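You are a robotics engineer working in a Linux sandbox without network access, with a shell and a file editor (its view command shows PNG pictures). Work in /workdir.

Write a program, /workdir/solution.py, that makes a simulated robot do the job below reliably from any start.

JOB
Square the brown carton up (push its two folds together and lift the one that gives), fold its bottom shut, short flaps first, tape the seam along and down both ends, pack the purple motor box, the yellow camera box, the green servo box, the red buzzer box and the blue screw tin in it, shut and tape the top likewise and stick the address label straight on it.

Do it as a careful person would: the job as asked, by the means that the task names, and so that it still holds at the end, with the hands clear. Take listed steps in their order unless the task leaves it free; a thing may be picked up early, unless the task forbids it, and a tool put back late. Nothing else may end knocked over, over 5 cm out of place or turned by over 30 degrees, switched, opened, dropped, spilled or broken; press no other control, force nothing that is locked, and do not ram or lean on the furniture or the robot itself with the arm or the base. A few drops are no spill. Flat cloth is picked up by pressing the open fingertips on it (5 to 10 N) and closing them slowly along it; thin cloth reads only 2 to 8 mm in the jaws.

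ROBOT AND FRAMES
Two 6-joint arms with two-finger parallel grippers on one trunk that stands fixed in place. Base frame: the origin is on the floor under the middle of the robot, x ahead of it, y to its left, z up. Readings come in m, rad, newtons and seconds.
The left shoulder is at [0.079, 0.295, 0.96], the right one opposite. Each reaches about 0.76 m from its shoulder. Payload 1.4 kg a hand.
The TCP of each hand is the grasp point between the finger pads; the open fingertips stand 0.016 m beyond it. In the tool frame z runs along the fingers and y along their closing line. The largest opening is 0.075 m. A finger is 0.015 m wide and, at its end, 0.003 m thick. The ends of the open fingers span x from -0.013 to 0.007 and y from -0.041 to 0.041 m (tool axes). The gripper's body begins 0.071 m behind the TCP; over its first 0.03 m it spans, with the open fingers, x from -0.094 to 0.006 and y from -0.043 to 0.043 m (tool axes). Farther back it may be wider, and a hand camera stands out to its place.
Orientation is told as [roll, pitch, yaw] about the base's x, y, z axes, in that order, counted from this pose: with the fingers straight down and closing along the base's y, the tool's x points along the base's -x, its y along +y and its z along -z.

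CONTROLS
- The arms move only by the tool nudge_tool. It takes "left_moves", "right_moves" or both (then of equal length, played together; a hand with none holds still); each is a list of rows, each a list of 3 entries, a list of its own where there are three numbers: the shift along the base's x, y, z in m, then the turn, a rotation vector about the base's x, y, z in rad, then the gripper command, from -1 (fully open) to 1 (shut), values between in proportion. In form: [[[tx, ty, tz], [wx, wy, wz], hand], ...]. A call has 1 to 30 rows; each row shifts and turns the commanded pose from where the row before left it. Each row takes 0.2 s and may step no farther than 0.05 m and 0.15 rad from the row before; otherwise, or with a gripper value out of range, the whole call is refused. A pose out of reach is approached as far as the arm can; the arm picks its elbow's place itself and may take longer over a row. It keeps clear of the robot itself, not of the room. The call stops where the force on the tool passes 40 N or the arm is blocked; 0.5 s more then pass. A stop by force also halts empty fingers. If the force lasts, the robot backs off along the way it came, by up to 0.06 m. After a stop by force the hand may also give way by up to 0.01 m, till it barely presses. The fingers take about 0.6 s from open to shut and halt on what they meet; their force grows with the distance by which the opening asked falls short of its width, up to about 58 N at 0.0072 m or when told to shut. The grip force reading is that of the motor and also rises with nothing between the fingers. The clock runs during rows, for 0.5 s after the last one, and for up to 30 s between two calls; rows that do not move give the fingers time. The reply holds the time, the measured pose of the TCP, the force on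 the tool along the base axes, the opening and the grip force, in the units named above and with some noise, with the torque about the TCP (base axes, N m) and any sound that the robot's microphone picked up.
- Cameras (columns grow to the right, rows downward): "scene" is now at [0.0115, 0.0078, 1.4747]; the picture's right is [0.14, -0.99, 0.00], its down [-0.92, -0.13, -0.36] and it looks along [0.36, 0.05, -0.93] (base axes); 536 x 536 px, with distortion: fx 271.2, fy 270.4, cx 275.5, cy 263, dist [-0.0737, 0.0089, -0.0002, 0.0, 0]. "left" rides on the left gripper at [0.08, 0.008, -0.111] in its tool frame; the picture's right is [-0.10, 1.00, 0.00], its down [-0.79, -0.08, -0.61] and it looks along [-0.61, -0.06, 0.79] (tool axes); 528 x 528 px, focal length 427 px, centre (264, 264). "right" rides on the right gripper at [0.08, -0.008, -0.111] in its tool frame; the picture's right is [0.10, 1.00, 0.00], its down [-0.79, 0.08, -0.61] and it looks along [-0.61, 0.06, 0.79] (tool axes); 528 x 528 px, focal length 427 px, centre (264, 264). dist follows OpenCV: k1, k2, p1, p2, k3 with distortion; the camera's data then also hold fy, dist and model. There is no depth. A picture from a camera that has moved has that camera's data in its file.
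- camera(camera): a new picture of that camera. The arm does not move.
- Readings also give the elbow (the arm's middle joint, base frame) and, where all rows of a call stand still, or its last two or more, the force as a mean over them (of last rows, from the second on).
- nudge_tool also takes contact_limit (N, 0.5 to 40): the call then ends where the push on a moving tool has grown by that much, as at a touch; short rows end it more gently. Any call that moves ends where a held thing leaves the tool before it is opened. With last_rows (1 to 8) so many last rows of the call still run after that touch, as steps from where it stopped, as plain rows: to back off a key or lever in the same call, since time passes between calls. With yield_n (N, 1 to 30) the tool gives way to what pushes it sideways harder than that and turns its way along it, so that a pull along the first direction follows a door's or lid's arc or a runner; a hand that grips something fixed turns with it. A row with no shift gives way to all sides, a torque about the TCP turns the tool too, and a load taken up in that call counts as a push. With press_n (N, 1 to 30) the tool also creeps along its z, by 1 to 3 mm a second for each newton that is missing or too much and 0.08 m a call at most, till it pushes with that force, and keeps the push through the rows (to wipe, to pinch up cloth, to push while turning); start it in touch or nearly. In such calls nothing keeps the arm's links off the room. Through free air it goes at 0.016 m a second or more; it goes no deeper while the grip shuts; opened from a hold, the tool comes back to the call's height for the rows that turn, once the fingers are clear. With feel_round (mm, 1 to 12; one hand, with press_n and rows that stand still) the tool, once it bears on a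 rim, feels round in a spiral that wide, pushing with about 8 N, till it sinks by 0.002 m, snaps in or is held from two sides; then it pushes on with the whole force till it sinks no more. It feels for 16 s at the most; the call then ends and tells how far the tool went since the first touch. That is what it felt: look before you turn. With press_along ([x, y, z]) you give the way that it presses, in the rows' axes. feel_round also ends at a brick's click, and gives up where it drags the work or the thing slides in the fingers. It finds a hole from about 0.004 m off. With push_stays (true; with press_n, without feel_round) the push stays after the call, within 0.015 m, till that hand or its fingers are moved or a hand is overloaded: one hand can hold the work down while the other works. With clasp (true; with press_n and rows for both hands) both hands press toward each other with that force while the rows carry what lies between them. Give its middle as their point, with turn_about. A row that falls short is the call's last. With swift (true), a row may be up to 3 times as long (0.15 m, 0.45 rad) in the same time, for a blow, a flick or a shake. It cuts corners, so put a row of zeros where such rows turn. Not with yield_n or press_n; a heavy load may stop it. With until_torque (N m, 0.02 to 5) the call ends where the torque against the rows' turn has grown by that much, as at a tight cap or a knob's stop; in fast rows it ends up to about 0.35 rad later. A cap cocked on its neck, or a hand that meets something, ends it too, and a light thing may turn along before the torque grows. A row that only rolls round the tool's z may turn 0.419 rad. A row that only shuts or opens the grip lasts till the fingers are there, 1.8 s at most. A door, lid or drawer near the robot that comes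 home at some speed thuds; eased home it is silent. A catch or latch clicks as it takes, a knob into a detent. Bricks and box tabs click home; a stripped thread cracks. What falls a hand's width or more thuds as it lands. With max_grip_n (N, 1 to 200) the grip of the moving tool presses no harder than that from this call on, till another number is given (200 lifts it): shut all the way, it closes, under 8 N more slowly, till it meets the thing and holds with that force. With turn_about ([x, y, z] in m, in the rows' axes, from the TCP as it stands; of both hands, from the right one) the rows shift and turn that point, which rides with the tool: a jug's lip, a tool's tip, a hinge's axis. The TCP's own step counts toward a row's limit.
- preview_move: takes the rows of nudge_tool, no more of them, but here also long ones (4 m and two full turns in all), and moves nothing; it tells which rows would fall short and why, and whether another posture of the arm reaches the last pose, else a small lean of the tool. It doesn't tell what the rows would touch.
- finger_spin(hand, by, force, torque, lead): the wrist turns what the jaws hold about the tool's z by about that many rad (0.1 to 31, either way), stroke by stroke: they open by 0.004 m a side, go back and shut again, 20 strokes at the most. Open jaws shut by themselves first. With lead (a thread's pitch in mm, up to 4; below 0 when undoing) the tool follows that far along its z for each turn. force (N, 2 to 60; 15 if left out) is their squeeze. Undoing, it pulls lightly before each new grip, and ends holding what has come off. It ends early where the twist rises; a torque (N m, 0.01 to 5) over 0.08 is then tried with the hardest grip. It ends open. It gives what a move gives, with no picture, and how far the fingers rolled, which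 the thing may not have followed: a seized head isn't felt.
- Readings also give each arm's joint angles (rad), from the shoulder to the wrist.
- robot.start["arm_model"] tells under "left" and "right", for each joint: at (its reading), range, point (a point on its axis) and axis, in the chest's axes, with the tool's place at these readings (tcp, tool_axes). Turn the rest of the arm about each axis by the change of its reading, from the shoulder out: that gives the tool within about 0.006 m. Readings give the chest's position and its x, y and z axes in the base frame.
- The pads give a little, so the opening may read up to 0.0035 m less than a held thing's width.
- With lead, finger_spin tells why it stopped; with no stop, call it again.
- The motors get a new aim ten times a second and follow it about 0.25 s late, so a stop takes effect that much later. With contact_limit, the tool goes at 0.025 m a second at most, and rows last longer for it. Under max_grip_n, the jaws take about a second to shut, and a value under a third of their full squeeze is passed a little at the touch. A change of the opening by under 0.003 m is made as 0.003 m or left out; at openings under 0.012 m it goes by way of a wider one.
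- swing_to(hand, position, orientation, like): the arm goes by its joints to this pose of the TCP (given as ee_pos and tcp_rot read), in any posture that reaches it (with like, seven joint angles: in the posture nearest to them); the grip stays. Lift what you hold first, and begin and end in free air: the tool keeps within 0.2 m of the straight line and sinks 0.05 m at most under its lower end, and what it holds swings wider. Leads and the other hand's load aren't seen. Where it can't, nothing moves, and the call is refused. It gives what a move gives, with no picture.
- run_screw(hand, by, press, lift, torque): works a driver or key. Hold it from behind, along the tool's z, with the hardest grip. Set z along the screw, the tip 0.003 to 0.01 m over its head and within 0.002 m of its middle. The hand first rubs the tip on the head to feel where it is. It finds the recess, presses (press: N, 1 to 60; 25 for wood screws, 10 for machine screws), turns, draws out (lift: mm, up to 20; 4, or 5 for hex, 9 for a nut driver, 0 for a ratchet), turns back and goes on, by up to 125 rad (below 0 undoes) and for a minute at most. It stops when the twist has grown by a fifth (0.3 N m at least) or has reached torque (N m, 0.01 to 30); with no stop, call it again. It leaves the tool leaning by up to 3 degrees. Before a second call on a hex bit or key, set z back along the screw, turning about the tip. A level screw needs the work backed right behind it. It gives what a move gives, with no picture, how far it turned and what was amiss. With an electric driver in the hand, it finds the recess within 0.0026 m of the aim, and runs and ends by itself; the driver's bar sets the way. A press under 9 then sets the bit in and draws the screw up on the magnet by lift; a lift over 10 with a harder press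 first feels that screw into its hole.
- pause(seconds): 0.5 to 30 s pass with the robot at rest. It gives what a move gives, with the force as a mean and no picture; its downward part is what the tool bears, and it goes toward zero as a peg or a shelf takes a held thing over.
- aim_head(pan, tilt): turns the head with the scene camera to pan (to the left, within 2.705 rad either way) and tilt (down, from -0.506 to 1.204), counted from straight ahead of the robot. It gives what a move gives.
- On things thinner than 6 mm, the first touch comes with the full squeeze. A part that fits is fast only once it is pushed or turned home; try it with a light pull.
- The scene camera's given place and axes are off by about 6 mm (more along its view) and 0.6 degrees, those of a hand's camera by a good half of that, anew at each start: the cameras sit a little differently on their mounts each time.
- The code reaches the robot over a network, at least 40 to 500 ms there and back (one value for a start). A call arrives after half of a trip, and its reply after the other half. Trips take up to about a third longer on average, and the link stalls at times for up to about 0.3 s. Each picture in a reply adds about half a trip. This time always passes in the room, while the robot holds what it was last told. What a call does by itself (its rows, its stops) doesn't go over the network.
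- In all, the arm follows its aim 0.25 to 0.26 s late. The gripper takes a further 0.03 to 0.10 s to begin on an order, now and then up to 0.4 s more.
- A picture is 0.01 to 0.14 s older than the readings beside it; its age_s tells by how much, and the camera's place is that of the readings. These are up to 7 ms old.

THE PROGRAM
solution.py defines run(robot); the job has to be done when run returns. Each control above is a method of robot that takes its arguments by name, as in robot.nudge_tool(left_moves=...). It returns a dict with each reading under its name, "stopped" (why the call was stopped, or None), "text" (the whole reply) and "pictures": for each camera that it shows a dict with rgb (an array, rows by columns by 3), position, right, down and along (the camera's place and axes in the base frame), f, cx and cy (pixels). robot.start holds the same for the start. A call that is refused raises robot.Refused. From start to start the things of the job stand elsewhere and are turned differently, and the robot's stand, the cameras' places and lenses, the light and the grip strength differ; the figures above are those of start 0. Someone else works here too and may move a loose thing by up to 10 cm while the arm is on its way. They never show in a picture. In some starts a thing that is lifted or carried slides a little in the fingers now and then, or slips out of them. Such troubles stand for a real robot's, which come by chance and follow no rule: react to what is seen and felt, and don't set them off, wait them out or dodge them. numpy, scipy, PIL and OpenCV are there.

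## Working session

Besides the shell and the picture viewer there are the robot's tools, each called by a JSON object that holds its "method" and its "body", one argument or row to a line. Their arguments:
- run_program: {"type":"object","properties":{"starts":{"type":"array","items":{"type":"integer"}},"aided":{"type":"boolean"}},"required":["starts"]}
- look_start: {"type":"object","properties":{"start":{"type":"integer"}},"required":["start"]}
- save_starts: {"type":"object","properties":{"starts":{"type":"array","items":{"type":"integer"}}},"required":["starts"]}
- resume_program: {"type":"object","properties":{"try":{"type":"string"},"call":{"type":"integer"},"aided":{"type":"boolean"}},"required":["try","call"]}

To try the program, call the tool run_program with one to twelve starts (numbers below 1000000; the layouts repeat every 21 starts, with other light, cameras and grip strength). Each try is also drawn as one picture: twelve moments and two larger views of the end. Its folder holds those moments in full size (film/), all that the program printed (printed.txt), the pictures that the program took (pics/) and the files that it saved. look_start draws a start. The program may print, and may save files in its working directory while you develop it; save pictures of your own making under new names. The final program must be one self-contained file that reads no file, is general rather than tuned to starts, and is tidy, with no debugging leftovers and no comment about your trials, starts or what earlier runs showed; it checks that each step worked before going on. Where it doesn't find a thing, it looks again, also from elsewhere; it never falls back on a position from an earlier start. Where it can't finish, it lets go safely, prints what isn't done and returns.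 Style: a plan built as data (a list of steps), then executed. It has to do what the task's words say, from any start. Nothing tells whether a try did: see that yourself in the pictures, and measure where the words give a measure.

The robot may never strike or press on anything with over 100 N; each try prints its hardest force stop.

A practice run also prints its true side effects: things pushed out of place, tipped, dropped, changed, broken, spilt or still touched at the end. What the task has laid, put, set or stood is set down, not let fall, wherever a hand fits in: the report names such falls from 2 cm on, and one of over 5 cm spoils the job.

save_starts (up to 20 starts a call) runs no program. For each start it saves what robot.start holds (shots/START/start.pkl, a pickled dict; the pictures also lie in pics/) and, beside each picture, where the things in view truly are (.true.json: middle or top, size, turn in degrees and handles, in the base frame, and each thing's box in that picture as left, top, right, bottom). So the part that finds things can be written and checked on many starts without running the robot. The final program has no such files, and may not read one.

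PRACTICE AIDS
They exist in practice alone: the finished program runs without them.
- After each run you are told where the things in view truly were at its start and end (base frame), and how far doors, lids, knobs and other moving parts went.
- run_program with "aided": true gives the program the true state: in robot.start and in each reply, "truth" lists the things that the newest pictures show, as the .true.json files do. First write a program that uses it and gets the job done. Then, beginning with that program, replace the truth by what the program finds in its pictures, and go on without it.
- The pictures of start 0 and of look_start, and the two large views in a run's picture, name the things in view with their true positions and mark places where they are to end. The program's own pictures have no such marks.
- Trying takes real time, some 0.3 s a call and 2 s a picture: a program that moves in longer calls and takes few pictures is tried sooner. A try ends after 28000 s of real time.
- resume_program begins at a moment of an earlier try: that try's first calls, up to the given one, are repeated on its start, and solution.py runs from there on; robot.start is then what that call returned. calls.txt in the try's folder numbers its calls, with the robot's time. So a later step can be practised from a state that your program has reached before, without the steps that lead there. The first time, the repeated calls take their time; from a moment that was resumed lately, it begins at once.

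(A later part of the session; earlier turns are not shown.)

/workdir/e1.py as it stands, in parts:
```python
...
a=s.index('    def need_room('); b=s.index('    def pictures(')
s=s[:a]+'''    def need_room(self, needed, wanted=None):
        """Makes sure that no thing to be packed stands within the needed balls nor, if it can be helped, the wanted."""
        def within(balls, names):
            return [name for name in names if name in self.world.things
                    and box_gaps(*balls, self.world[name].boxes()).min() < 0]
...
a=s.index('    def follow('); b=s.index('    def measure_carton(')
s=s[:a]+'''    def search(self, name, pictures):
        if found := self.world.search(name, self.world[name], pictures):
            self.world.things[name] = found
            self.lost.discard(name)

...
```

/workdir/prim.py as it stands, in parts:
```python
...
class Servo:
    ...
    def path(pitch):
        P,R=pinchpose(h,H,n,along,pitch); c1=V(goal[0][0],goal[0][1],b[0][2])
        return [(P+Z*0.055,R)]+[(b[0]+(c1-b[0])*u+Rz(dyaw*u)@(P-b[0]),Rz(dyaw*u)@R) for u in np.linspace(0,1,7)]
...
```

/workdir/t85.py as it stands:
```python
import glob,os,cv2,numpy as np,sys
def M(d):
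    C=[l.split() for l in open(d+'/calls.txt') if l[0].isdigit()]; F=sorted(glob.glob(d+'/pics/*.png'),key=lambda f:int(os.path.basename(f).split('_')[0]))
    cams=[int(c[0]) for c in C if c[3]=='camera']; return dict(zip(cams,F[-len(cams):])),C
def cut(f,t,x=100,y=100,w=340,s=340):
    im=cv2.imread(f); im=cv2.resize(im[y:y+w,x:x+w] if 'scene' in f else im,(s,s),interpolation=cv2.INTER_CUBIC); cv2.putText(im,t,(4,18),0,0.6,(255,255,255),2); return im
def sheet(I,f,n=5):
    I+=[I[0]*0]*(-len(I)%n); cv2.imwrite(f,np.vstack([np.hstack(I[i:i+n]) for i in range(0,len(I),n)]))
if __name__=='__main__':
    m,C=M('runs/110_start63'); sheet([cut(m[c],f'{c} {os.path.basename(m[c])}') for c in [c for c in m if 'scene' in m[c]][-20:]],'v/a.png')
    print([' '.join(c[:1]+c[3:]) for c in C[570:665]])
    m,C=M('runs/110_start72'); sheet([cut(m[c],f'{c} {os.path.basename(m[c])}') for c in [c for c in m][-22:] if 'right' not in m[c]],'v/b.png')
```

```bash
cd /workdir; cat endf.py; cat > t91.py <<'E'
from t85 import *
m,C=M('runs/111_start88'); print([' '.join(c[:2]+c[3:]) for c in C[-150:-85]])
K=[c for c in m if c>int(C[-1][0])-150]
sheet([cut(m[c],f'{c} {os.path.basename(m[c])}',60,100,440) for c in K[:20]],'v/b.png')
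E
python t91.py; python endf.py 111 2>&1 | tail -n 3; cat src/k_*.py
```

```text
"""endf.py RUNNO : final-build runs: taped bottom, packed (hand), taped top, end"""
import sys,glob,cv2,numpy as np,pv,os
R=[]
for d in sorted(sum((glob.glob(f'runs/{r}_*') for r in sys.argv[1:]),[])):
    if not os.path.exists(d+'/calls.txt'): continue
    C=[l.split() for l in open(d+'/calls.txt') if l[0].isdigit()]; F=sorted(glob.glob(d+'/pics/*.png'),key=lambda f:int(os.path.basename(f).split('_')[0]))
    cams=[int(c[0]) for c in C if c[3]=='camera']; M=dict(zip(cams,F[-len(cams):])); T={int(c[0]):float(c[1]) for c in C}
    pz=[int(c[0]) for c in C if c[3]=='pause' and 21<T[int(c[0])]-T[int(c[0])-1]<25][-1]
    hand=[c for c in M if c<pz and 'right' in M[c]][-1]
    sc=[c for c in M if 'scene' in M[c]]
    def vivid(c):
        h=cv2.cvtColor(cv2.imread(M[c])[200:320,220:330],cv2.COLOR_BGR2HSV).astype(int); k=(h[...,0]>8)&(h[...,0]<24); return (k&(h[...,1]>np.percentile(h[...,1][k],30)+35)).sum() if k.sum()>3500 else 0
    gaps=[(b-a,b) for a,b in zip(sc,sc[1:]) if pz-420<b<pz-100]
    bot=[b for g,b in gaps if g>35][-1] if any(g>35 for g,b in gaps) else max(gaps)[1]
    top=max((b-a,b) for a,b in zip(sc,sc[1:]) if pz<b<pz+190)[1]
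    cut=lambda c:cv2.resize(cv2.imread(M[c])[185:335,195:345],(240,240),interpolation=cv2.INTER_CUBIC)
    I=[cut(bot),cv2.resize(cv2.imread(M[hand])[:360,90:450],(240,240),interpolation=cv2.INTER_AREA),cut(top),cut(sc[-1])]
    cv2.putText(I[0],d.split('start')[1],(4,18),0,0.6,(255,255,255),2); R.append(np.hstack(I))
R+=[R[0]*0]*(len(R)%2)
cv2.imwrite('v/a.png',np.vstack([np.hstack(R[i:i+2]) for i in range(0,len(R),2)]))
['609 1230.3 nudge_tool', '610 1231.5 nudge_tool', '611 1232.8 nudge_tool', '612 1234.1 nudge_tool', '613 1235.3 nudge_tool', '614 1238.1 nudge_tool', '615 1241.8 nudge_tool', '616 1242.1 camera', '617 1252.2 nudge_tool', '618 1252.5 camera', '619 1253.0 camera', '620 1254.6 nudge_tool', '621 1255.9 nudge_tool', '622 1257.0 nudge_tool', '623 1259.0 nudge_tool', '624 1261.3 nudge_tool', '625 1261.7 camera', '626 1262.2 camera', '627 1269.9 nudge_tool', '628 1271.9 nudge_tool', '629 1273.1 nudge_tool', '630 1273.5 camera', '631 1273.9 camera', '632 1279.0 nudge_tool', '633 1280.4 nudge_tool', '634 1281.6 nudge_tool', '635 1282.9 nudge_tool', '636 1284.1 nudge_tool', '637 1285.5 nudge_tool', '638 1286.7 nudge_tool', '639 1288.0 nudge_tool', '640 1291.2 nudge_tool', '641 1291.5 camera', '642 1292.1 camera', '643 1292.6 camera', '644 1294.5 nudge_tool', '645 1295.7 nudge_tool', '646 1297.0 nudge_tool', '647 1298.8 nudge_tool', '648 1300.2 nudge_tool', '649 1301.4 nudge_tool', '650 1302.7 nudge_tool', '651 1303.7 nudge_tool', '652 1305.8 nudge_tool', '653 1307.6 nudge_tool', '654 1308.9 nudge_tool', '655 1310.1 nudge_tool', '656 1313.0 nudge_tool', '657 1314.2 nudge_tool', '658 1317.5 nudge_tool', '659 1319.1 nudge_tool', '660 1320.7 nudge_tool', '661 1322.7 nudge_tool', '662 1327.8 nudge_tool', '663 1332.1 nudge_tool', '664 1332.4 camera', '665 1339.7 aim_head',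 '666 1340.0 camera', '667 1341.8 aim_head', '668 1344.0 aim_head', '669 1344.4 camera', '670 1346.1 aim_head', '671 1352.1 nudge_tool', '672 1352.4 camera', '673 1357.6 nudge_tool']

# ---------------------------------------------------------------------------------------------------------------------
# The tape gun
# ---------------------------------------------------------------------------------------------------------------------

# The gun is moved about with the hand's camera towards its handle's end, but taping needs the camera towards the
# nose. The wrist can only take it that way once it has been laid down crosswise.
Grip = namedtuple('Grip', 'spot axes')                  # the TCP and the tool's axes in the gun's frame
GUN_WEIGHT, GUN_MIDDLE = 5.0, vec(0.02, 0, 0)
GUN_DROOP = vec(0.02, 0.0067, 0.0148, 0.461, 0.491, 0.762), vec(0.002, 0.008, 0.047)
GRIP_GIVE = 1 / 33                                      # rad per N m that the gun turns in the jaws
HANDLE = 0.0217


def gun_grip(camera_side, pitch=20):
    return Grip(vec(-0.06, -0.017, -0.003), tool(leaning(X, pitch), camera_side * X))


CARRYING_GRIPS = [gun_grip(-1, pitch) for pitch in (20, 30, 10)]
TAPING_GRIPS = [gun_grip(1, pitch) for pitch in (20, 15)]
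ODD_GRIPS = [gun_grip(side, pitch) for pitch in (0, 35, -12) for side in (1, -1)]


def hand_on_gun(p, R, grip):
    return p + apply(R, grip.spot), R @ grip.axes


def hold_gun(cell, grip):
    cell.grip = grip
    cell.load['right'] = np.c_[(GUN_BALLS[:, :3] - grip.spot) @ grip.axes, GUN_BALLS[:, 3]]
    cell.rig.arms['right'].payload = GUN_WEIGHT, (GUN_MIDDLE - grip.spot) @ grip.axes
    cell.rig.renew_aim('right')


def drop_gun(cell, gun):
    cell.grip, cell.load['right'], cell.world.things[GUN] = None, NO_LOAD, gun
    cell.rig.arms['right'].payload = 0.0, np.zeros(3)
    cell.rig.renew_aim('right')


def held_gun(cell):
    """The pose of the gun in the hand."""
    (p, R), grip = cell.rig.pose('right'), cell.grip
    return at(p, R @ grip.axes.T, grip.spot)


def check_gun(cell):
    if cell.rig.opening('right') < HANDLE / 2:
        p, R = held_gun(cell)
        drop_gun(cell, Gun(level(p, bearing(R[:, 0]))))
        cell.lost.add(GUN)
        raise Trouble('the tape gun slipped out of the fingers')


def measure_grip(cell, *cameras):
    """Finds how the gun sits in the jaws."""
    check_gun(cell)
    (p, R), grip, screens = cell.rig.pose('right'), cell.grip, cell.world.screens()
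    pictures = [cell.rig.picture(camera) for camera in cameras]

    def changed(values):
        return Grip(grip.spot + values[:3], spin(values[3:]) @ grip.axes)

    def stage(values):
        return gun_solids(*at(p, R @ changed(values).axes.T, changed(values).spot)) + screens, pictures

    result = fit(stage, np.zeros(6), vec(0.006, 0.002, 0.006, 0.03, 0.09, 0.02), (1, 0.5, 0.2), (3, 2, 1.2))
    if result.match > 0.7 * GOOD_MATCH:
        hold_gun(cell, changed(result.values))


def gun_command(cell, pose, force=np.zeros(3)):
    """The command under which the hand with the gun rests at a pose while the roller is pushed with a force."""
    arm, grip = cell.rig.arms['right'], cell.grip
    q = arm.joints(*pose)
    require(np.isfinite(q).all(), 'a pose is out of reach')
    droop = GUN_DROOP[0] * arm.torques(q, GUN_DROOP[1] @ grip.axes, -Z)
    return arm.pose(q - droop - JOINT_GIVE * arm.torques(q, (ROLLER - grip.spot) @ grip.axes, force))


def gun_ways(gun, grip, heights):
    p, R = hand_on_gun(*gun.pose(), grip)
    return p + times(heights, Z), np.broadcast_to(R, (len(heights), 3, 3))


def plan_gun_grip(cell, grips):
    ways = [gun_ways(cell.world[GUN], grip, vec(0.07, 0.035, 0)) for grip in grips]
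    return cell.choose('right', [*map(np.array, zip(*ways))], 0.05, 0.02 * np.arange(len(grips)), (GUN, BENCH))


def take_gun(cell, grips, rest=None):
    """Takes the gun by its handle, with the best of some grips. It is to be laid down at rest, or where it was."""
    cell.look(GUN)
    rig, servo, choice = cell.rig, Servo(cell.rig), best_of(plan_gun_grip(cell, grips))
    cell.travel('right', choice.way[0], 0.05)
    way = cell.confirm(GUN, choice.way, 'right', 'scene')
    servo.follow('right', [way[1], way[2], way[2]], 0.02)
    if abs(rig.jaws('right', 0, max_grip_n=200) - HANDLE) > 0.005:
        rig.jaws('right', 0.05)
        rig.move({'right': way[0]})
        raise Trouble('the fingers missed the tape gun')
    gun = cell.world.things.pop(GUN)
    cell.gun_home, cell.gun_rest = cell.gun_home or gun, rest or gun
    hold_gun(cell, grips[choice.index])
    rig.move({'right': shifted(way[2], 0.1 * Z)}, 0.02, hold=1)
    measure_grip(cell, 'right', 'scene')


def lay_gun(cell):
    rig, servo, gun = cell.rig, Servo(cell.rig), cell.gun_rest
    way = [gun_command(cell, pose) for pose in zip(*gun_ways(gun, cell.grip, vec(0.09, 0.03, 0.003)))]
    try:
        cell.travel('right', way[0])
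    finally:
        check_gun(cell)
    measure_grip(cell, 'right', 'scene')
    way = list(zip(*gun_ways(gun, cell.grip, vec(0.04, 0.015, 0.001))))
    for pose in way:
        rig.move({'right': gun_command(cell, shifted(pose, servo.lead['right']))}, 0.012, hold=1)
        servo.lead['right'] -= 0.8 * (rig.pose('right')[0] - pose[0])
    rig.jaws('right', 0.05)
    drop_gun(cell, gun)
    rig.go({'right': shifted(way[-1], 0.08 * Z)}, step=0.025)


def crosswise_place(cell, home):
    """A place near its home where the gun can lie crosswise, in reach of both grips and out of the work's way."""
    world, arm = cell.world, cell.rig.arms['right']
    x, y, yaw = grid(np.arange(0.36, 0.62, 0.02), np.arange(-0.42, -0.24, 0.015), range(55, 111, 6))
    R = yawed(yaw)
    p = np.stack([x, y, 0 * x + TABLE + Gun.height], -1) - R @ ROLL
    poses = [hand_on_gun(p, R, gun_grip(side)) for side in (1, -1)]
    margin = np.min([arm.reach(shifted(pose, z * Z)) for pose in poses for z in (0, 0.1)], 0)
    support = np.minimum(world[BENCH].room(p + R @ ROLL) - 0.06, world[BENCH].room(p + R @ ROLLER) - 0.01)
    centres = p[:, None] + GUN_BALLS[:, :3] @ np.swapaxes(R, 1, 2)
    middle = level(work_spot(cell, TAPING_SPOT), p[0, 2])
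    cost = (3 * np.maximum(0.25 - margin, 0) + 9 * (margin < 0.06) + 9 * (support < 0)
            + 8 * np.maximum(0.2 - norm(centres - middle).min(1), 0) + 0.2 * norm(p - home.pose()[0]))
    for pose in poses:
        hands = arm.joints(*pose), cell.hand('right', 0.05)
        cost += 9 * ~(arm.gaps(*hands, world.boxes(BENCH, GUN, CARTON, *cell.items())).min(1) > 0.012)
    for name in set(world.things) - {BENCH, GUN, CARTON}:
        gap = box_gaps(centres, GUN_BALLS[:, 3], world[name].boxes()).min(1)
        cost += (gap < 0.008) * (0.5 if name in cell.items() else 9) + 4 * np.clip(0.04 - gap, 0, 0.04)
    require(cost.min() < 9, 'there is no place to lay the tape gun crosswise')
    return Gun(level(p[cost.argmin()], yaw[cost.argmin()]))


def lay_gun_crosswise(cell, grips=TAPING_GRIPS):
    """Lays the gun crosswise, unless it can be taken with one of some grips as it lies."""
    cell.look(GUN)
    if not plan_gun_grip(cell, grips).way:
        cell.gun_rest = crosswise_place(cell, cell.gun_home or cell.world[GUN])
        cell.need_room(cell.gun_rest.balls(0.015))
        usual = CARRYING_GRIPS + TAPING_GRIPS
        take_gun(cell, usual if plan_gun_grip(cell, usual).way else ODD_GRIPS, cell.gun_rest)
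        lay_gun(cell)


def put_gun_back(cell):
    home = cell.gun_home
    for attempt in range(4):
        cell.look(GUN)
        error = cell.world[GUN].place - home.place
        if norm(error[:2]) < 0.025 and abs(wrap(error[2])) < 12:
            return
        require(attempt < 3, 'the tape gun does not get back to its place')
        cell.need_room(home.balls(0.01))
        lay_gun_crosswise(cell, CARRYING_GRIPS)
        take_gun(cell, CARRYING_GRIPS, home)
        lay_gun(cell)


class Roller:
    """Guides the gun's roller in the middle plane of the carton and follows the faces that it feels. A point of its
    path is (s, z, tilt): along the seam towards the robot and up from the carton's middle, and the handle's slope."""

    def __init__(self, cell):
        self.cell, self.lead = cell, np.zeros(3)
        self.middle, self.along = cell.carton.pose()[0], cell.carton.side(-X)[2]

    def axes(self, tilt):
        nose, back = -cos(tilt) * self.along - sin(tilt) * Z, cos(tilt) * Z - sin(tilt) * self.along
        return np.array([nose, back, np.cross(nose, back)]).T

    def pose(self, s, z, tilt, shift=0.0):
        point, R = self.middle + s * self.along + z * Z + shift, self.axes(tilt)
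        return hand_on_gun(point - R @ ROLLER, R, self.cell.grip)

    def give(self, tilt, force):
        """How far the roller yields to a force as the gun turns in the jaws."""
        R = self.axes(tilt)
        lever = R @ (ROLLER - self.cell.grip.spot)
        return np.cross(R[:, 2], lever) * (R[:, 2] @ np.cross(lever, force)) * GRIP_GIVE

    def felt(self, normal):
        """The force on the roller, from how far the joints trail their command."""
        rig, grip, arm = self.cell.rig, self.cell.grip, self.cell.rig.arms['right']
        q, trust = rig.joints('right'), 1 / vec(2, 4, 4, 10, 10, 10)
        trail = q - arm.joints(*rig.aim['right']) - GUN_DROOP[0] * arm.torques(q, GUN_DROOP[1] @ grip.axes, -Z)
        per_newton = JOINT_GIVE * arm.torques(q, (ROLLER - grip.spot) @ grip.axes, normal) * trust
        return per_newton @ (trail * trust) / (per_newton @ per_newton)

    def go(self, s, z, tilt, face=0, force=0.0, left=None):
        """Moves to a point, pressing on a face: -90 is the far wall, 0 the top and 90 the near wall."""
        cell, normal = self.cell, self.along * sin(face) + Z * cos(face)
        pose = self.pose(s, z, tilt, self.lead - self.give(tilt, normal * force))
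        try:
            cell.rig.go({'right': gun_command(cell, pose, normal * force), **({'left': left} if left else {})},
                        step=0.008, turn=0.05)
        finally:
            check_gun(cell)
        p, R = held_gun(cell)
        miss = p + R @ ROLLER - (self.middle + s * self.along + z * Z)
        miss += self.give(tilt, normal * self.felt(normal)) if force else 0
        depth = normal * (normal @ miss) * (force > 0)
        self.lead = np.clip(self.lead - 0.6 * (miss - depth), -0.015, 0.015)
        if force >= 3:
            self.middle = self.middle + 0.7 * depth
            require(norm(miss) < 0.018, 'the roller has lost the carton')

    def round_edge(self, s, faces, tilt):
        for face in faces:
            self.go(s + 0.0135 * sin(face), 0.047 + 0.0135 * cos(face), tilt)

    def sweep(self, points, padding=0.0):
        """The balls of the right arm and the gun at some points of the path."""
        arm = self.cell.rig.arms['right']
        q = np.array([arm.joints(*self.pose(*point)) for point in points])
        require(arm.margin(q).min() > 0, 'the tape gun cannot reach the whole seam')
        return joined(arm.balls(q, np.vstack([hand_balls(HANDLE) + vec(0, 0, 0, padding), self.cell.load['right']])))


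LEG = 0.006                                             # the roller's height on the walls at the ends of the tape
FAR_WALL = [(-0.147, 0.015, 78), (-0.124, LEG, 78), (-0.103, 0.06, 76)]
NEAR_WALL = [(0.1, 0.058, 42), (0.124, 0.047, 40), (0.124, LEG, 38), (0.13, LEG, 62), (0.165, LEG, 62)]
ROLLING = 4.5                                           # the force on the roller under which the tape sticks


def plan_flap_hold(cell, roller):
    """Waypoints for the left jaws to press both long flaps down, astride the seam and closing as the flaps do."""
    s, pitch = options((0.03, 0.045, 0.06), (30, 20, 40))
    heights, widths = vec(115, 100, 87, 78, 69, 58, 50, 47) / 1000, vec(72, 72, 72, 60, 49, 41.5, 37.5, 36) / 1000
    poses = at(roller.middle + times(s, roller.along) + times(heights, Z),
               tool(leaning(-roller.along, pitch), roller.along), vec(0.003, 0, 0.016))
    choice = best_of(cell.choose('left', poses, widths[0], 3 * s + 0.005 * np.abs(pitch - 30), (CARTON,),
                                 other=roller.sweep(FAR_WALL)))
    return [pose + (width,) for pose, width in zip(choice.way, widths)]


def plan_top_hold(cell, roller):
    """Waypoints for the left fingertips to press on the top, clear of the gun at the near wall."""
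    arm, left = cell.rig.arms['left'], np.cross(roller.along, Z)
    s, pitch, swing, roll = options((-0.05, -0.03), range(10, 51, 10), range(-100, 1, 20), range(0, 360, 30))
    R = tool(leaning(yawed(swing) @ -roller.along, pitch), yawed(roll) @ roller.along)
    spots = roller.middle + times(s, roller.along) + 0.035 * left + times(HALF[2] + vec(0.03, 0.008, 0), Z)
    poses = at(spots, R, 0.018 * Z)
    points, axes, p, _ = arm.chain(arm.joints(poses[0][:, -1], R[:, 0]))
    twist = np.nan_to_num(norm((np.cross(p[:, None] - points, Z) * axes).sum(-1)[:, 3:]))
    top = Box(roller.middle, yawed(bearing(roller.along)), HALF - 0.014 * Z)
    return best_of(cell.choose('left', poses, 0, 1.5 * twist, (CARTON,), [top], roller.sweep(NEAR_WALL, 0.035))).way


def steady(cell, pose, force):
    """The command under which the left fingertips press on the carton with a force."""
    return cell.rig.arms['left'].pressing(pose, force, 0.018 * Z)


def hold_flaps(cell, roller, hold):
    """Presses the long flaps shut and measures where the carton stands then. Returns the hand's pose."""
    rig, servo = cell.rig, Servo(cell.rig)
    for pose in hold[:-1]:
        servo.go({'left': pose})
    down = shifted(hold[-1], level(servo.lead['left']))
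    rig.go({'left': steady(cell, down, 16 * Z)}, step=0.005, turn=0.03, hold=2)
    cell.expect_flap_pair(90)
    cell.measure_carton(cell.pictures('scene', 'left', 'right'), 0.5)
    roller.middle = cell.carton.pose()[0]
    require(abs((rig.place_of('left') - roller.middle) @ np.cross(roller.along, Z)) < 0.009, 'a finger missed its flap')
    return down


def tape_far_wall(cell, roller, down):
    """Rolls up the far wall until the tape is heard to come off the roll."""
    for force in ROLLING, ROLLING + 1.5:
        cell.rig.sounds.clear()
        roller.go(-0.135, LEG, 78)
        roller.go(-0.128, LEG, 78)
        roller.go(-0.124, LEG, 78, -90, 1)
        roller.go(-0.124, LEG, 78, -90, force, steady(cell, down, 16 * Z + (force - 1) * roller.along))
        for z in (0.016, 0.026, 0.036, 0.04):
            roller.go(-0.124, z, 78, -90, force)
        roller.go(-0.126, 0.04, 78, left=steady(cell, down, 10 * Z))
        if any('rip' in sound for sound in cell.rig.sounds):
            return
    raise Trouble('the tape does not stick to the far wall')


def tape_top(cell, roller, down):
    """Rolls over the edge and along the seam. The left hand makes way once the tape holds the flaps."""
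    roller.round_edge(-HALF[0], (-90, -45, 0), 77)
    roller.go(-0.103, 0.059, 76)
    for s, force in ((-0.103, 2), (-0.103, ROLLING), (-0.095, ROLLING)):
        roller.go(s, 0.057, 76, 0, force)
    cell.rig.go({'left': down}, step=0.008)
    aside = 0.025 * Z + 0.11 * np.cross(roller.along, Z) + 0.04 * roller.along
    cell.rig.go({'left': [shifted(down, 0.02 * Z), shifted(down[:2], aside) + (0,)]}, step=0.02)
    for s in (-0.07, -0.04, -0.01, 0.02, 0.05, 0.08, 0.092):
        roller.go(s, 0.057, np.interp(s, (-0.1, 0.1), (74, 43)), 0, ROLLING)


def tape_near_wall(cell, roller):
    """Rolls down the near wall, with the left hand on the top, and tilts the blade into the tape."""
    rig, servo, along = cell.rig, Servo(cell.rig), roller.along
    over, close, down = plan_top_hold(cell, roller)
    cell.travel('left', over, 0)
    servo.go({'left': close})
    down = shifted(down, level(servo.lead['left']))
    rig.go({'left': down}, step=0.01)
    rig.go({'left': steady(cell, down, 18 * Z)}, step=0.005, turn=0.03, hold=2)
    roller.go(0.103, 0.057, 41, 0, ROLLING)
    roller.go(0.103, 0.06, 41)
    roller.round_edge(HALF[0], (0, 45, 90), 38)
    roller.go(0.127, 0.037, 38)
    roller.go(0.124, 0.037, 38, 90, 1.5)
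    roller.go(0.124, 0.037, 38, 90, ROLLING, steady(cell, down, 18 * Z - 3 * along))
    for z in (0.026, 0.016, LEG):
        roller.go(0.124, z, 38, 90, ROLLING)
    for s, tilt in ((0.124, 46), (0.125, 54), (0.13, 62)):
        roller.go(s, LEG, tilt, 90, 2.9)
    rig.go({'right': shifted(rig.aim['right'], 0.04 * along), 'left': steady(cell, down, 10 * Z)}, step=0.01)
    rig.go({'left': [down, over]}, step=0.01)


def run_tape(cell):
    """Rolls the tape up the far wall, along the seam and down the near wall, and cuts it there."""
    rig, roller, ajar = cell.rig, Roller(cell), cell.carton.flaps.copy()
    hold = plan_flap_hold(cell, roller)
    cell.travel('right', gun_command(cell, roller.pose(*FAR_WALL[0])))
    roller.go(-0.142, LEG, 78)
    measure_grip(cell, 'right', 'scene')
    hold = cell.confirm(CARTON, hold, 'scene')
    cell.travel('left', hold[0])
    try:
        down = hold_flaps(cell, roller, hold)
        tape_far_wall(cell, roller, down)
    except Trouble:
        rig.move({'right': shifted(rig.aim['right'], -0.015 * roller.along)}, 0.008)
        rig.move({'left': [pose[:2] for pose in hold[::-1]]}, 0.01)
        cell.expect(CARTON, flaps=ajar)
        raise
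    tape_top(cell, roller, down)
    tape_near_wall(cell, roller)


def tape_seam(cell):
    for attempt in range(3):
        cell.look(CARTON)
        if min(cell.carton.tape_shares(cell.see_carton(0.5, 0, 6))) > 0.7:
            cell.carton.flaps[1] = 90
            return
        require(attempt < 2, 'the tape does not cover the seam and its ends')
        if cell.see_flap_pair().min() < AJAR:
            slide_to(cell, TAPING_SPOT, 3)
            fold_long_flaps(cell)
        lay_gun_crosswise(cell)
        take_gun(cell, TAPING_GRIPS)
        run_tape(cell)
        cell.park('left')
        lay_gun(cell)
```

View /workdir/v/b.png

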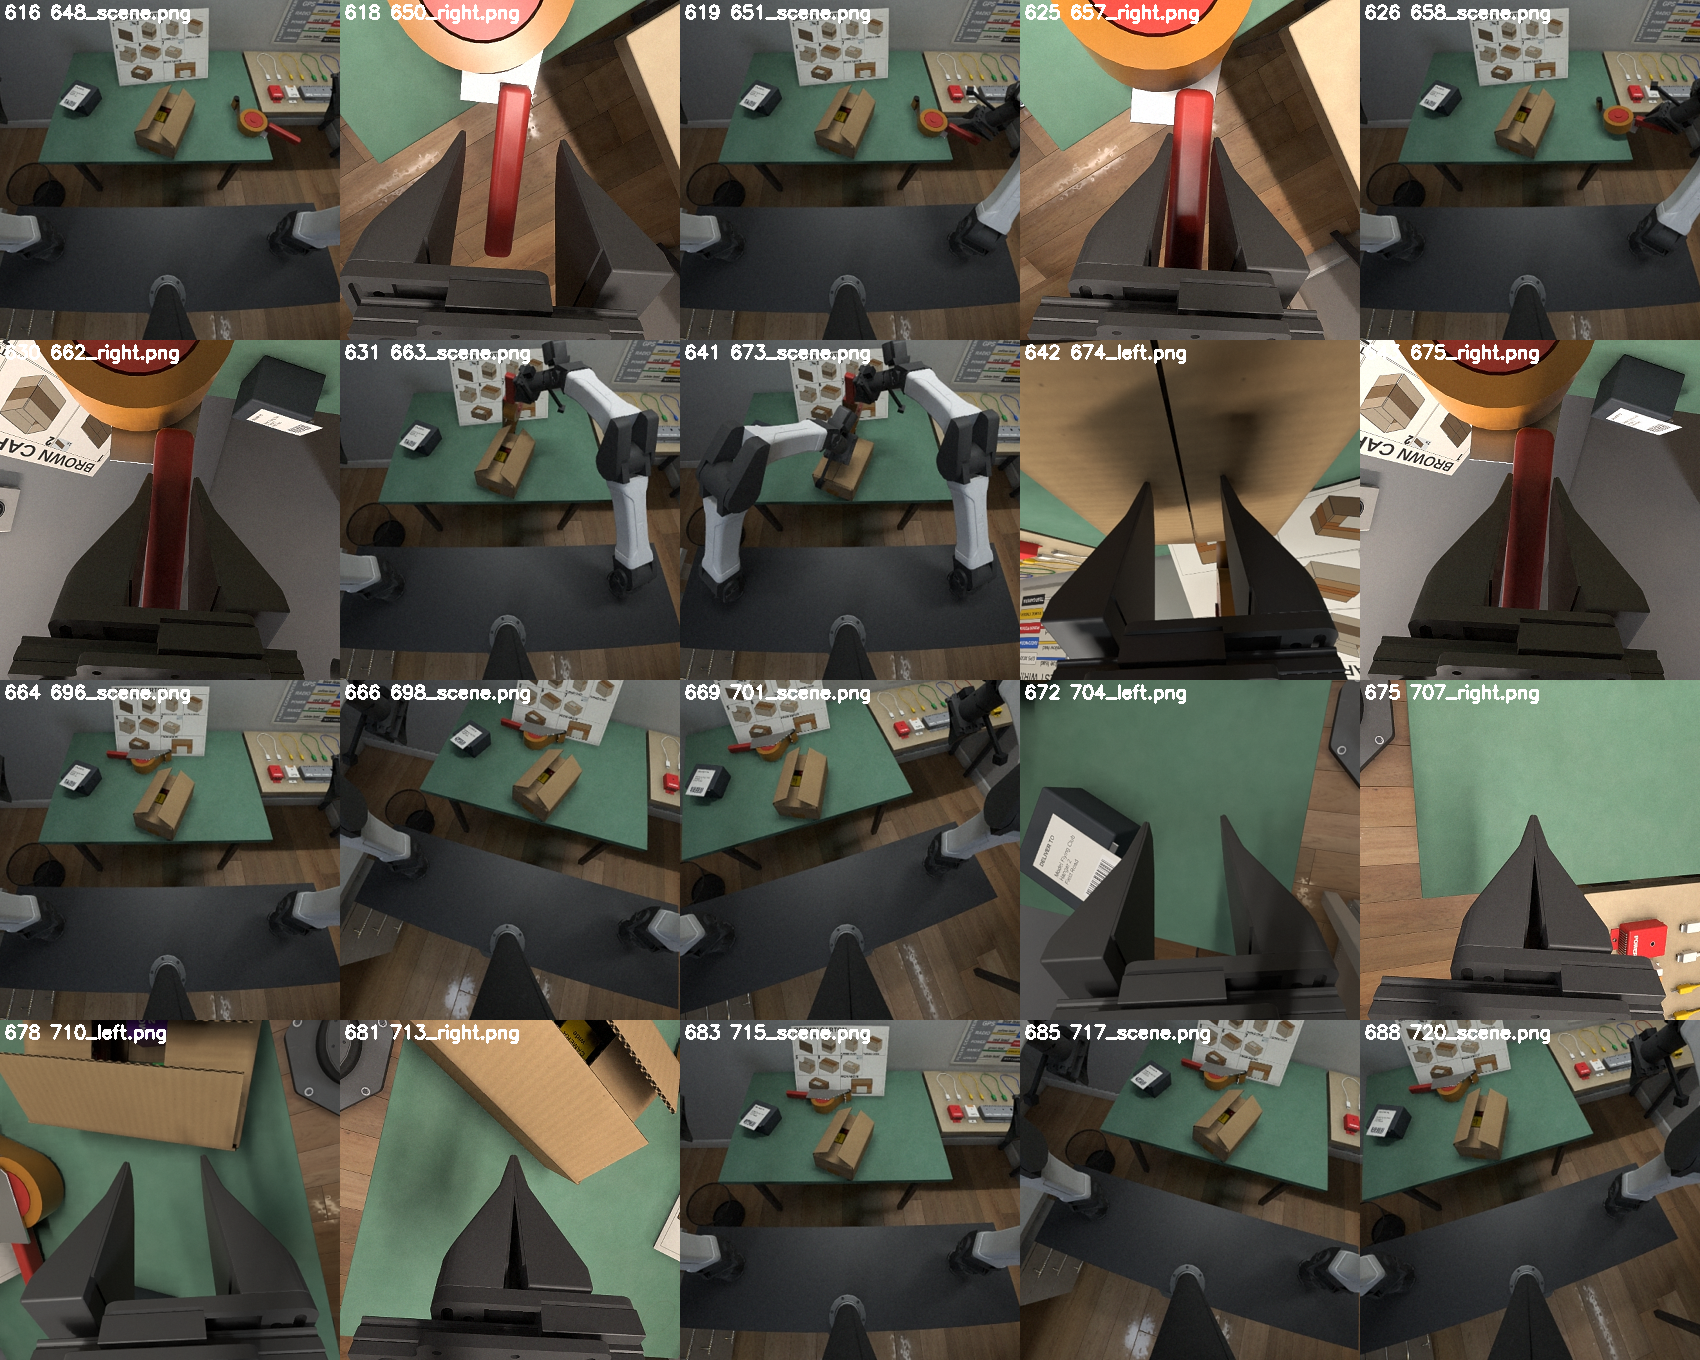

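View /workdir/v/a.png

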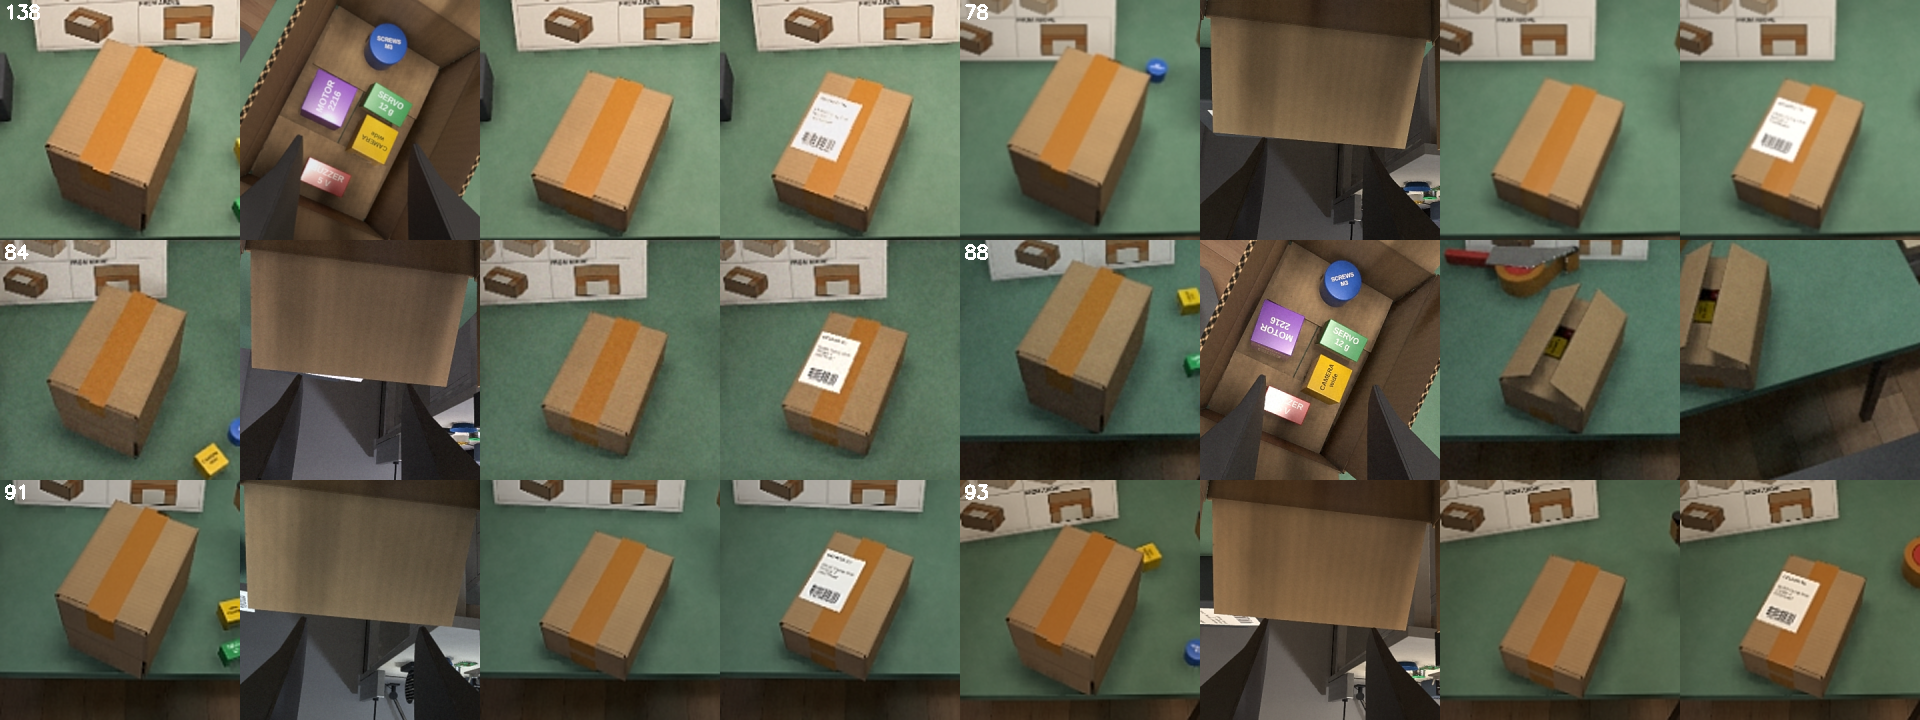

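```bash
cd /workdir; cat > t92.py <<'E'
from t85 import *
R=[]
for d in ['110_start65','110_start66','110_start68','110_start69','111_start84','111_start93','111_start91','111_start138','111_start78']:
    m,C=M('runs/'+d); T={int(c[0]):float(c[1]) for c in C}
    pz=[int(c[0]) for c in C if c[3]=='pause' and 21<T[int(c[0])]-T[int(c[0])-1]<25][-1]
    sc=[c for c in m if 'scene' in m[c]]
    gaps=[(b-a,b) for a,b in zip(sc,sc[1:]) if pz-420<b<pz-100]
    bot=[b for g,b in gaps if g>35][-1] if any(g>35 for g,b in gaps) else max(gaps)[1]
    turned=[b for a,b in zip(sc,sc[1:]) if b>bot and b-a>13][0]
    def cu(c,x=205,y=195,w=135):
        im=cv2.imread(m[c])[y:y+w,x:x+w]; im=(255*(im/255.)**0.7).astype(np.uint8); return cv2.resize(im,(240,240),interpolation=cv2.INTER_CUBIC)
    I=[cu(bot,200,185,150),cu(turned,200,200,150),cu([c for c in sc if c<pz][-2],205,200,130),cu(sc[-1],205,205,130)]
    cv2.putText(I[0],d.split('start')[1],(4,18),0,0.6,(255,255,255),2); R.append(np.hstack(I))
sheet(R,'v/a.png',2)
E
python t92.py; for s in 65 66 68 69; do echo $s: $(cat runs/110_start$s/printed.txt); done; cmp solution.py runs/111_start84/solution.py && echo same; grep -n -i -E "truth|pickle|open\(|imwrite|debug|start [0-9]|trial" solution.py | head
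```

```text
65: The carton is packed, taped and labelled.
66: The carton is packed, taped and labelled.
68: The carton is packed, taped and labelled.
69: pack the red buzzer box: the red buzzer box is not where it was The carton is packed, taped and labelled.
same
```

View /workdir/v/a.png

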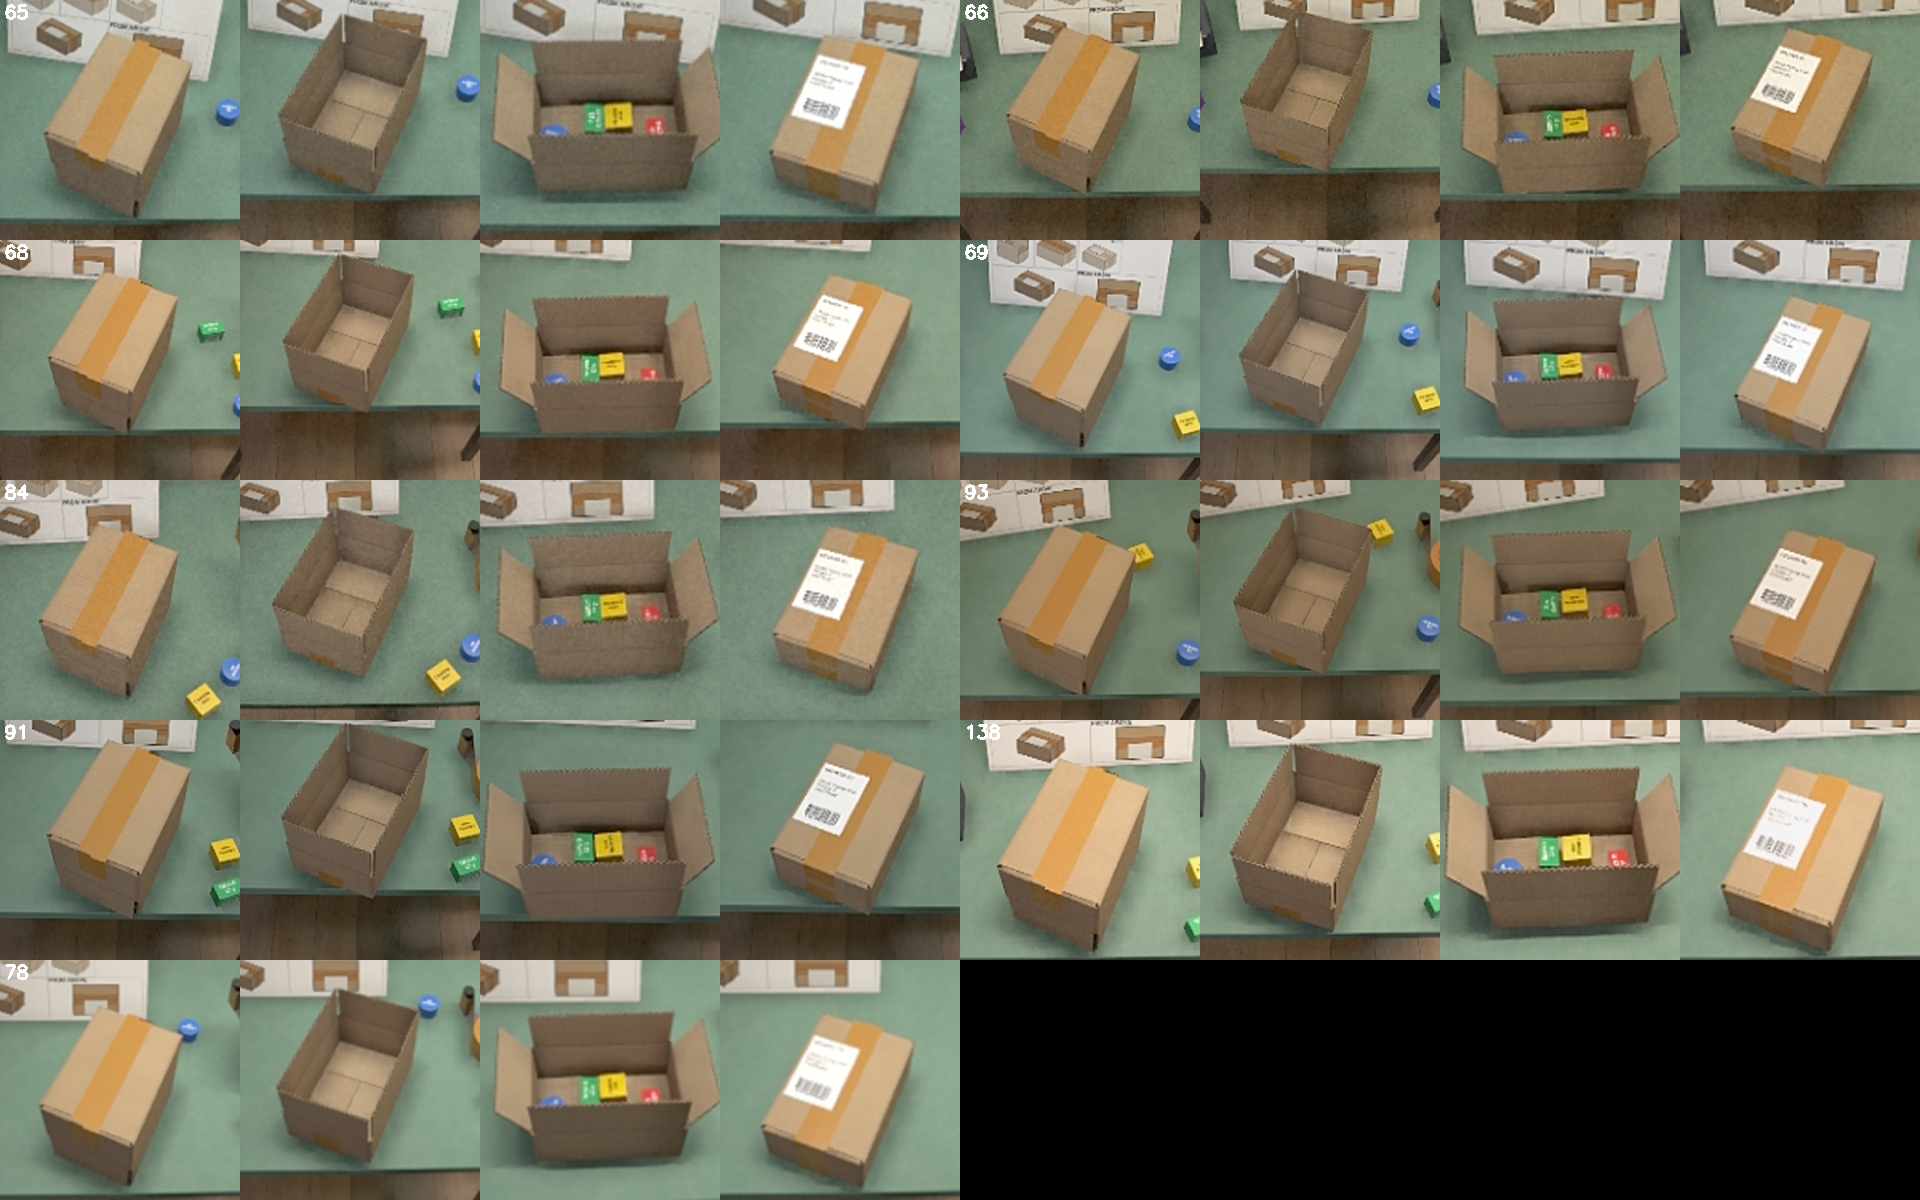

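```bash
cd /workdir; cat > t93.py <<'E'
from t85 import *
R=[]
for d in ['110_start65','110_start66','110_start68','110_start69','111_start84','111_start93','111_start91','111_start138','111_start78']:
    m,C=M('runs/'+d); T={int(c[0]):float(c[1]) for c in C}
    pz=[int(c[0]) for c in C if c[3]=='pause' and 21<T[int(c[0])]-T[int(c[0])-1]<25][-1]
    c=[c for c in m if 'scene' in m[c] and c>pz][2]
    R.append(cut(m[c],d.split('start')[1],200,190,150,300))
sheet(R,'v/a.png',5)
E
python t93.py
```

```text
(no output)
```

View /workdir/v/a.png

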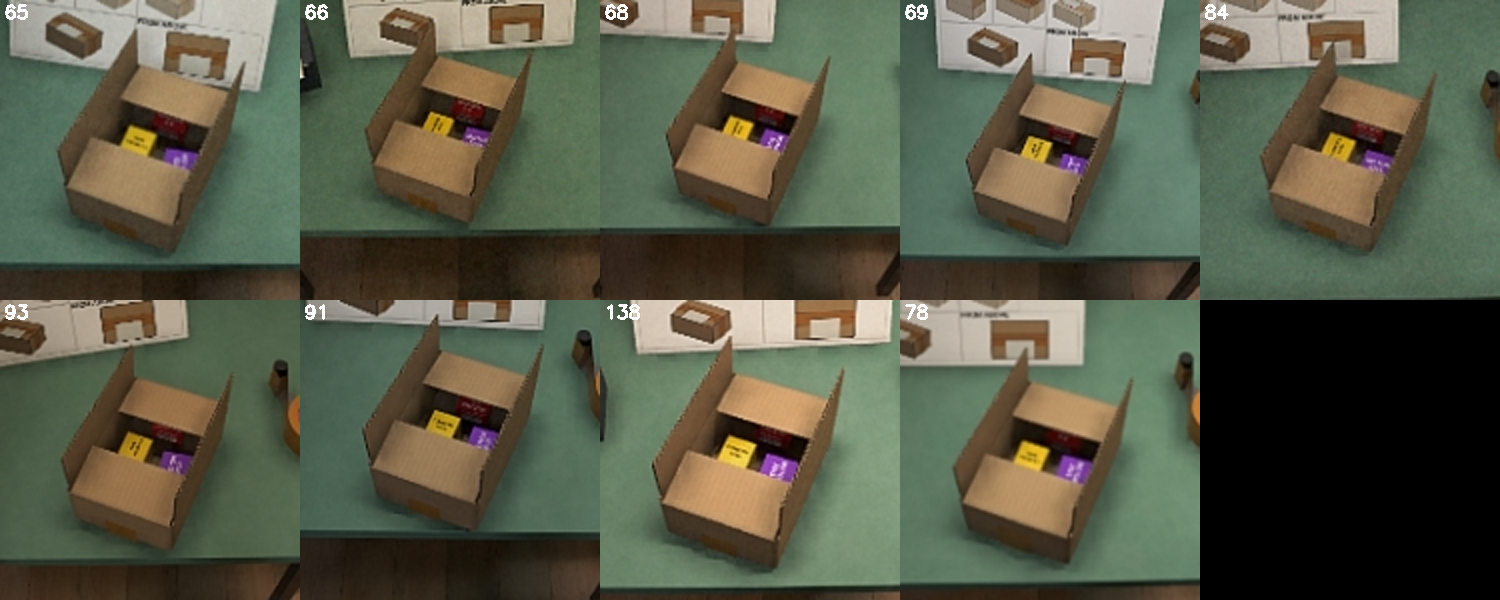

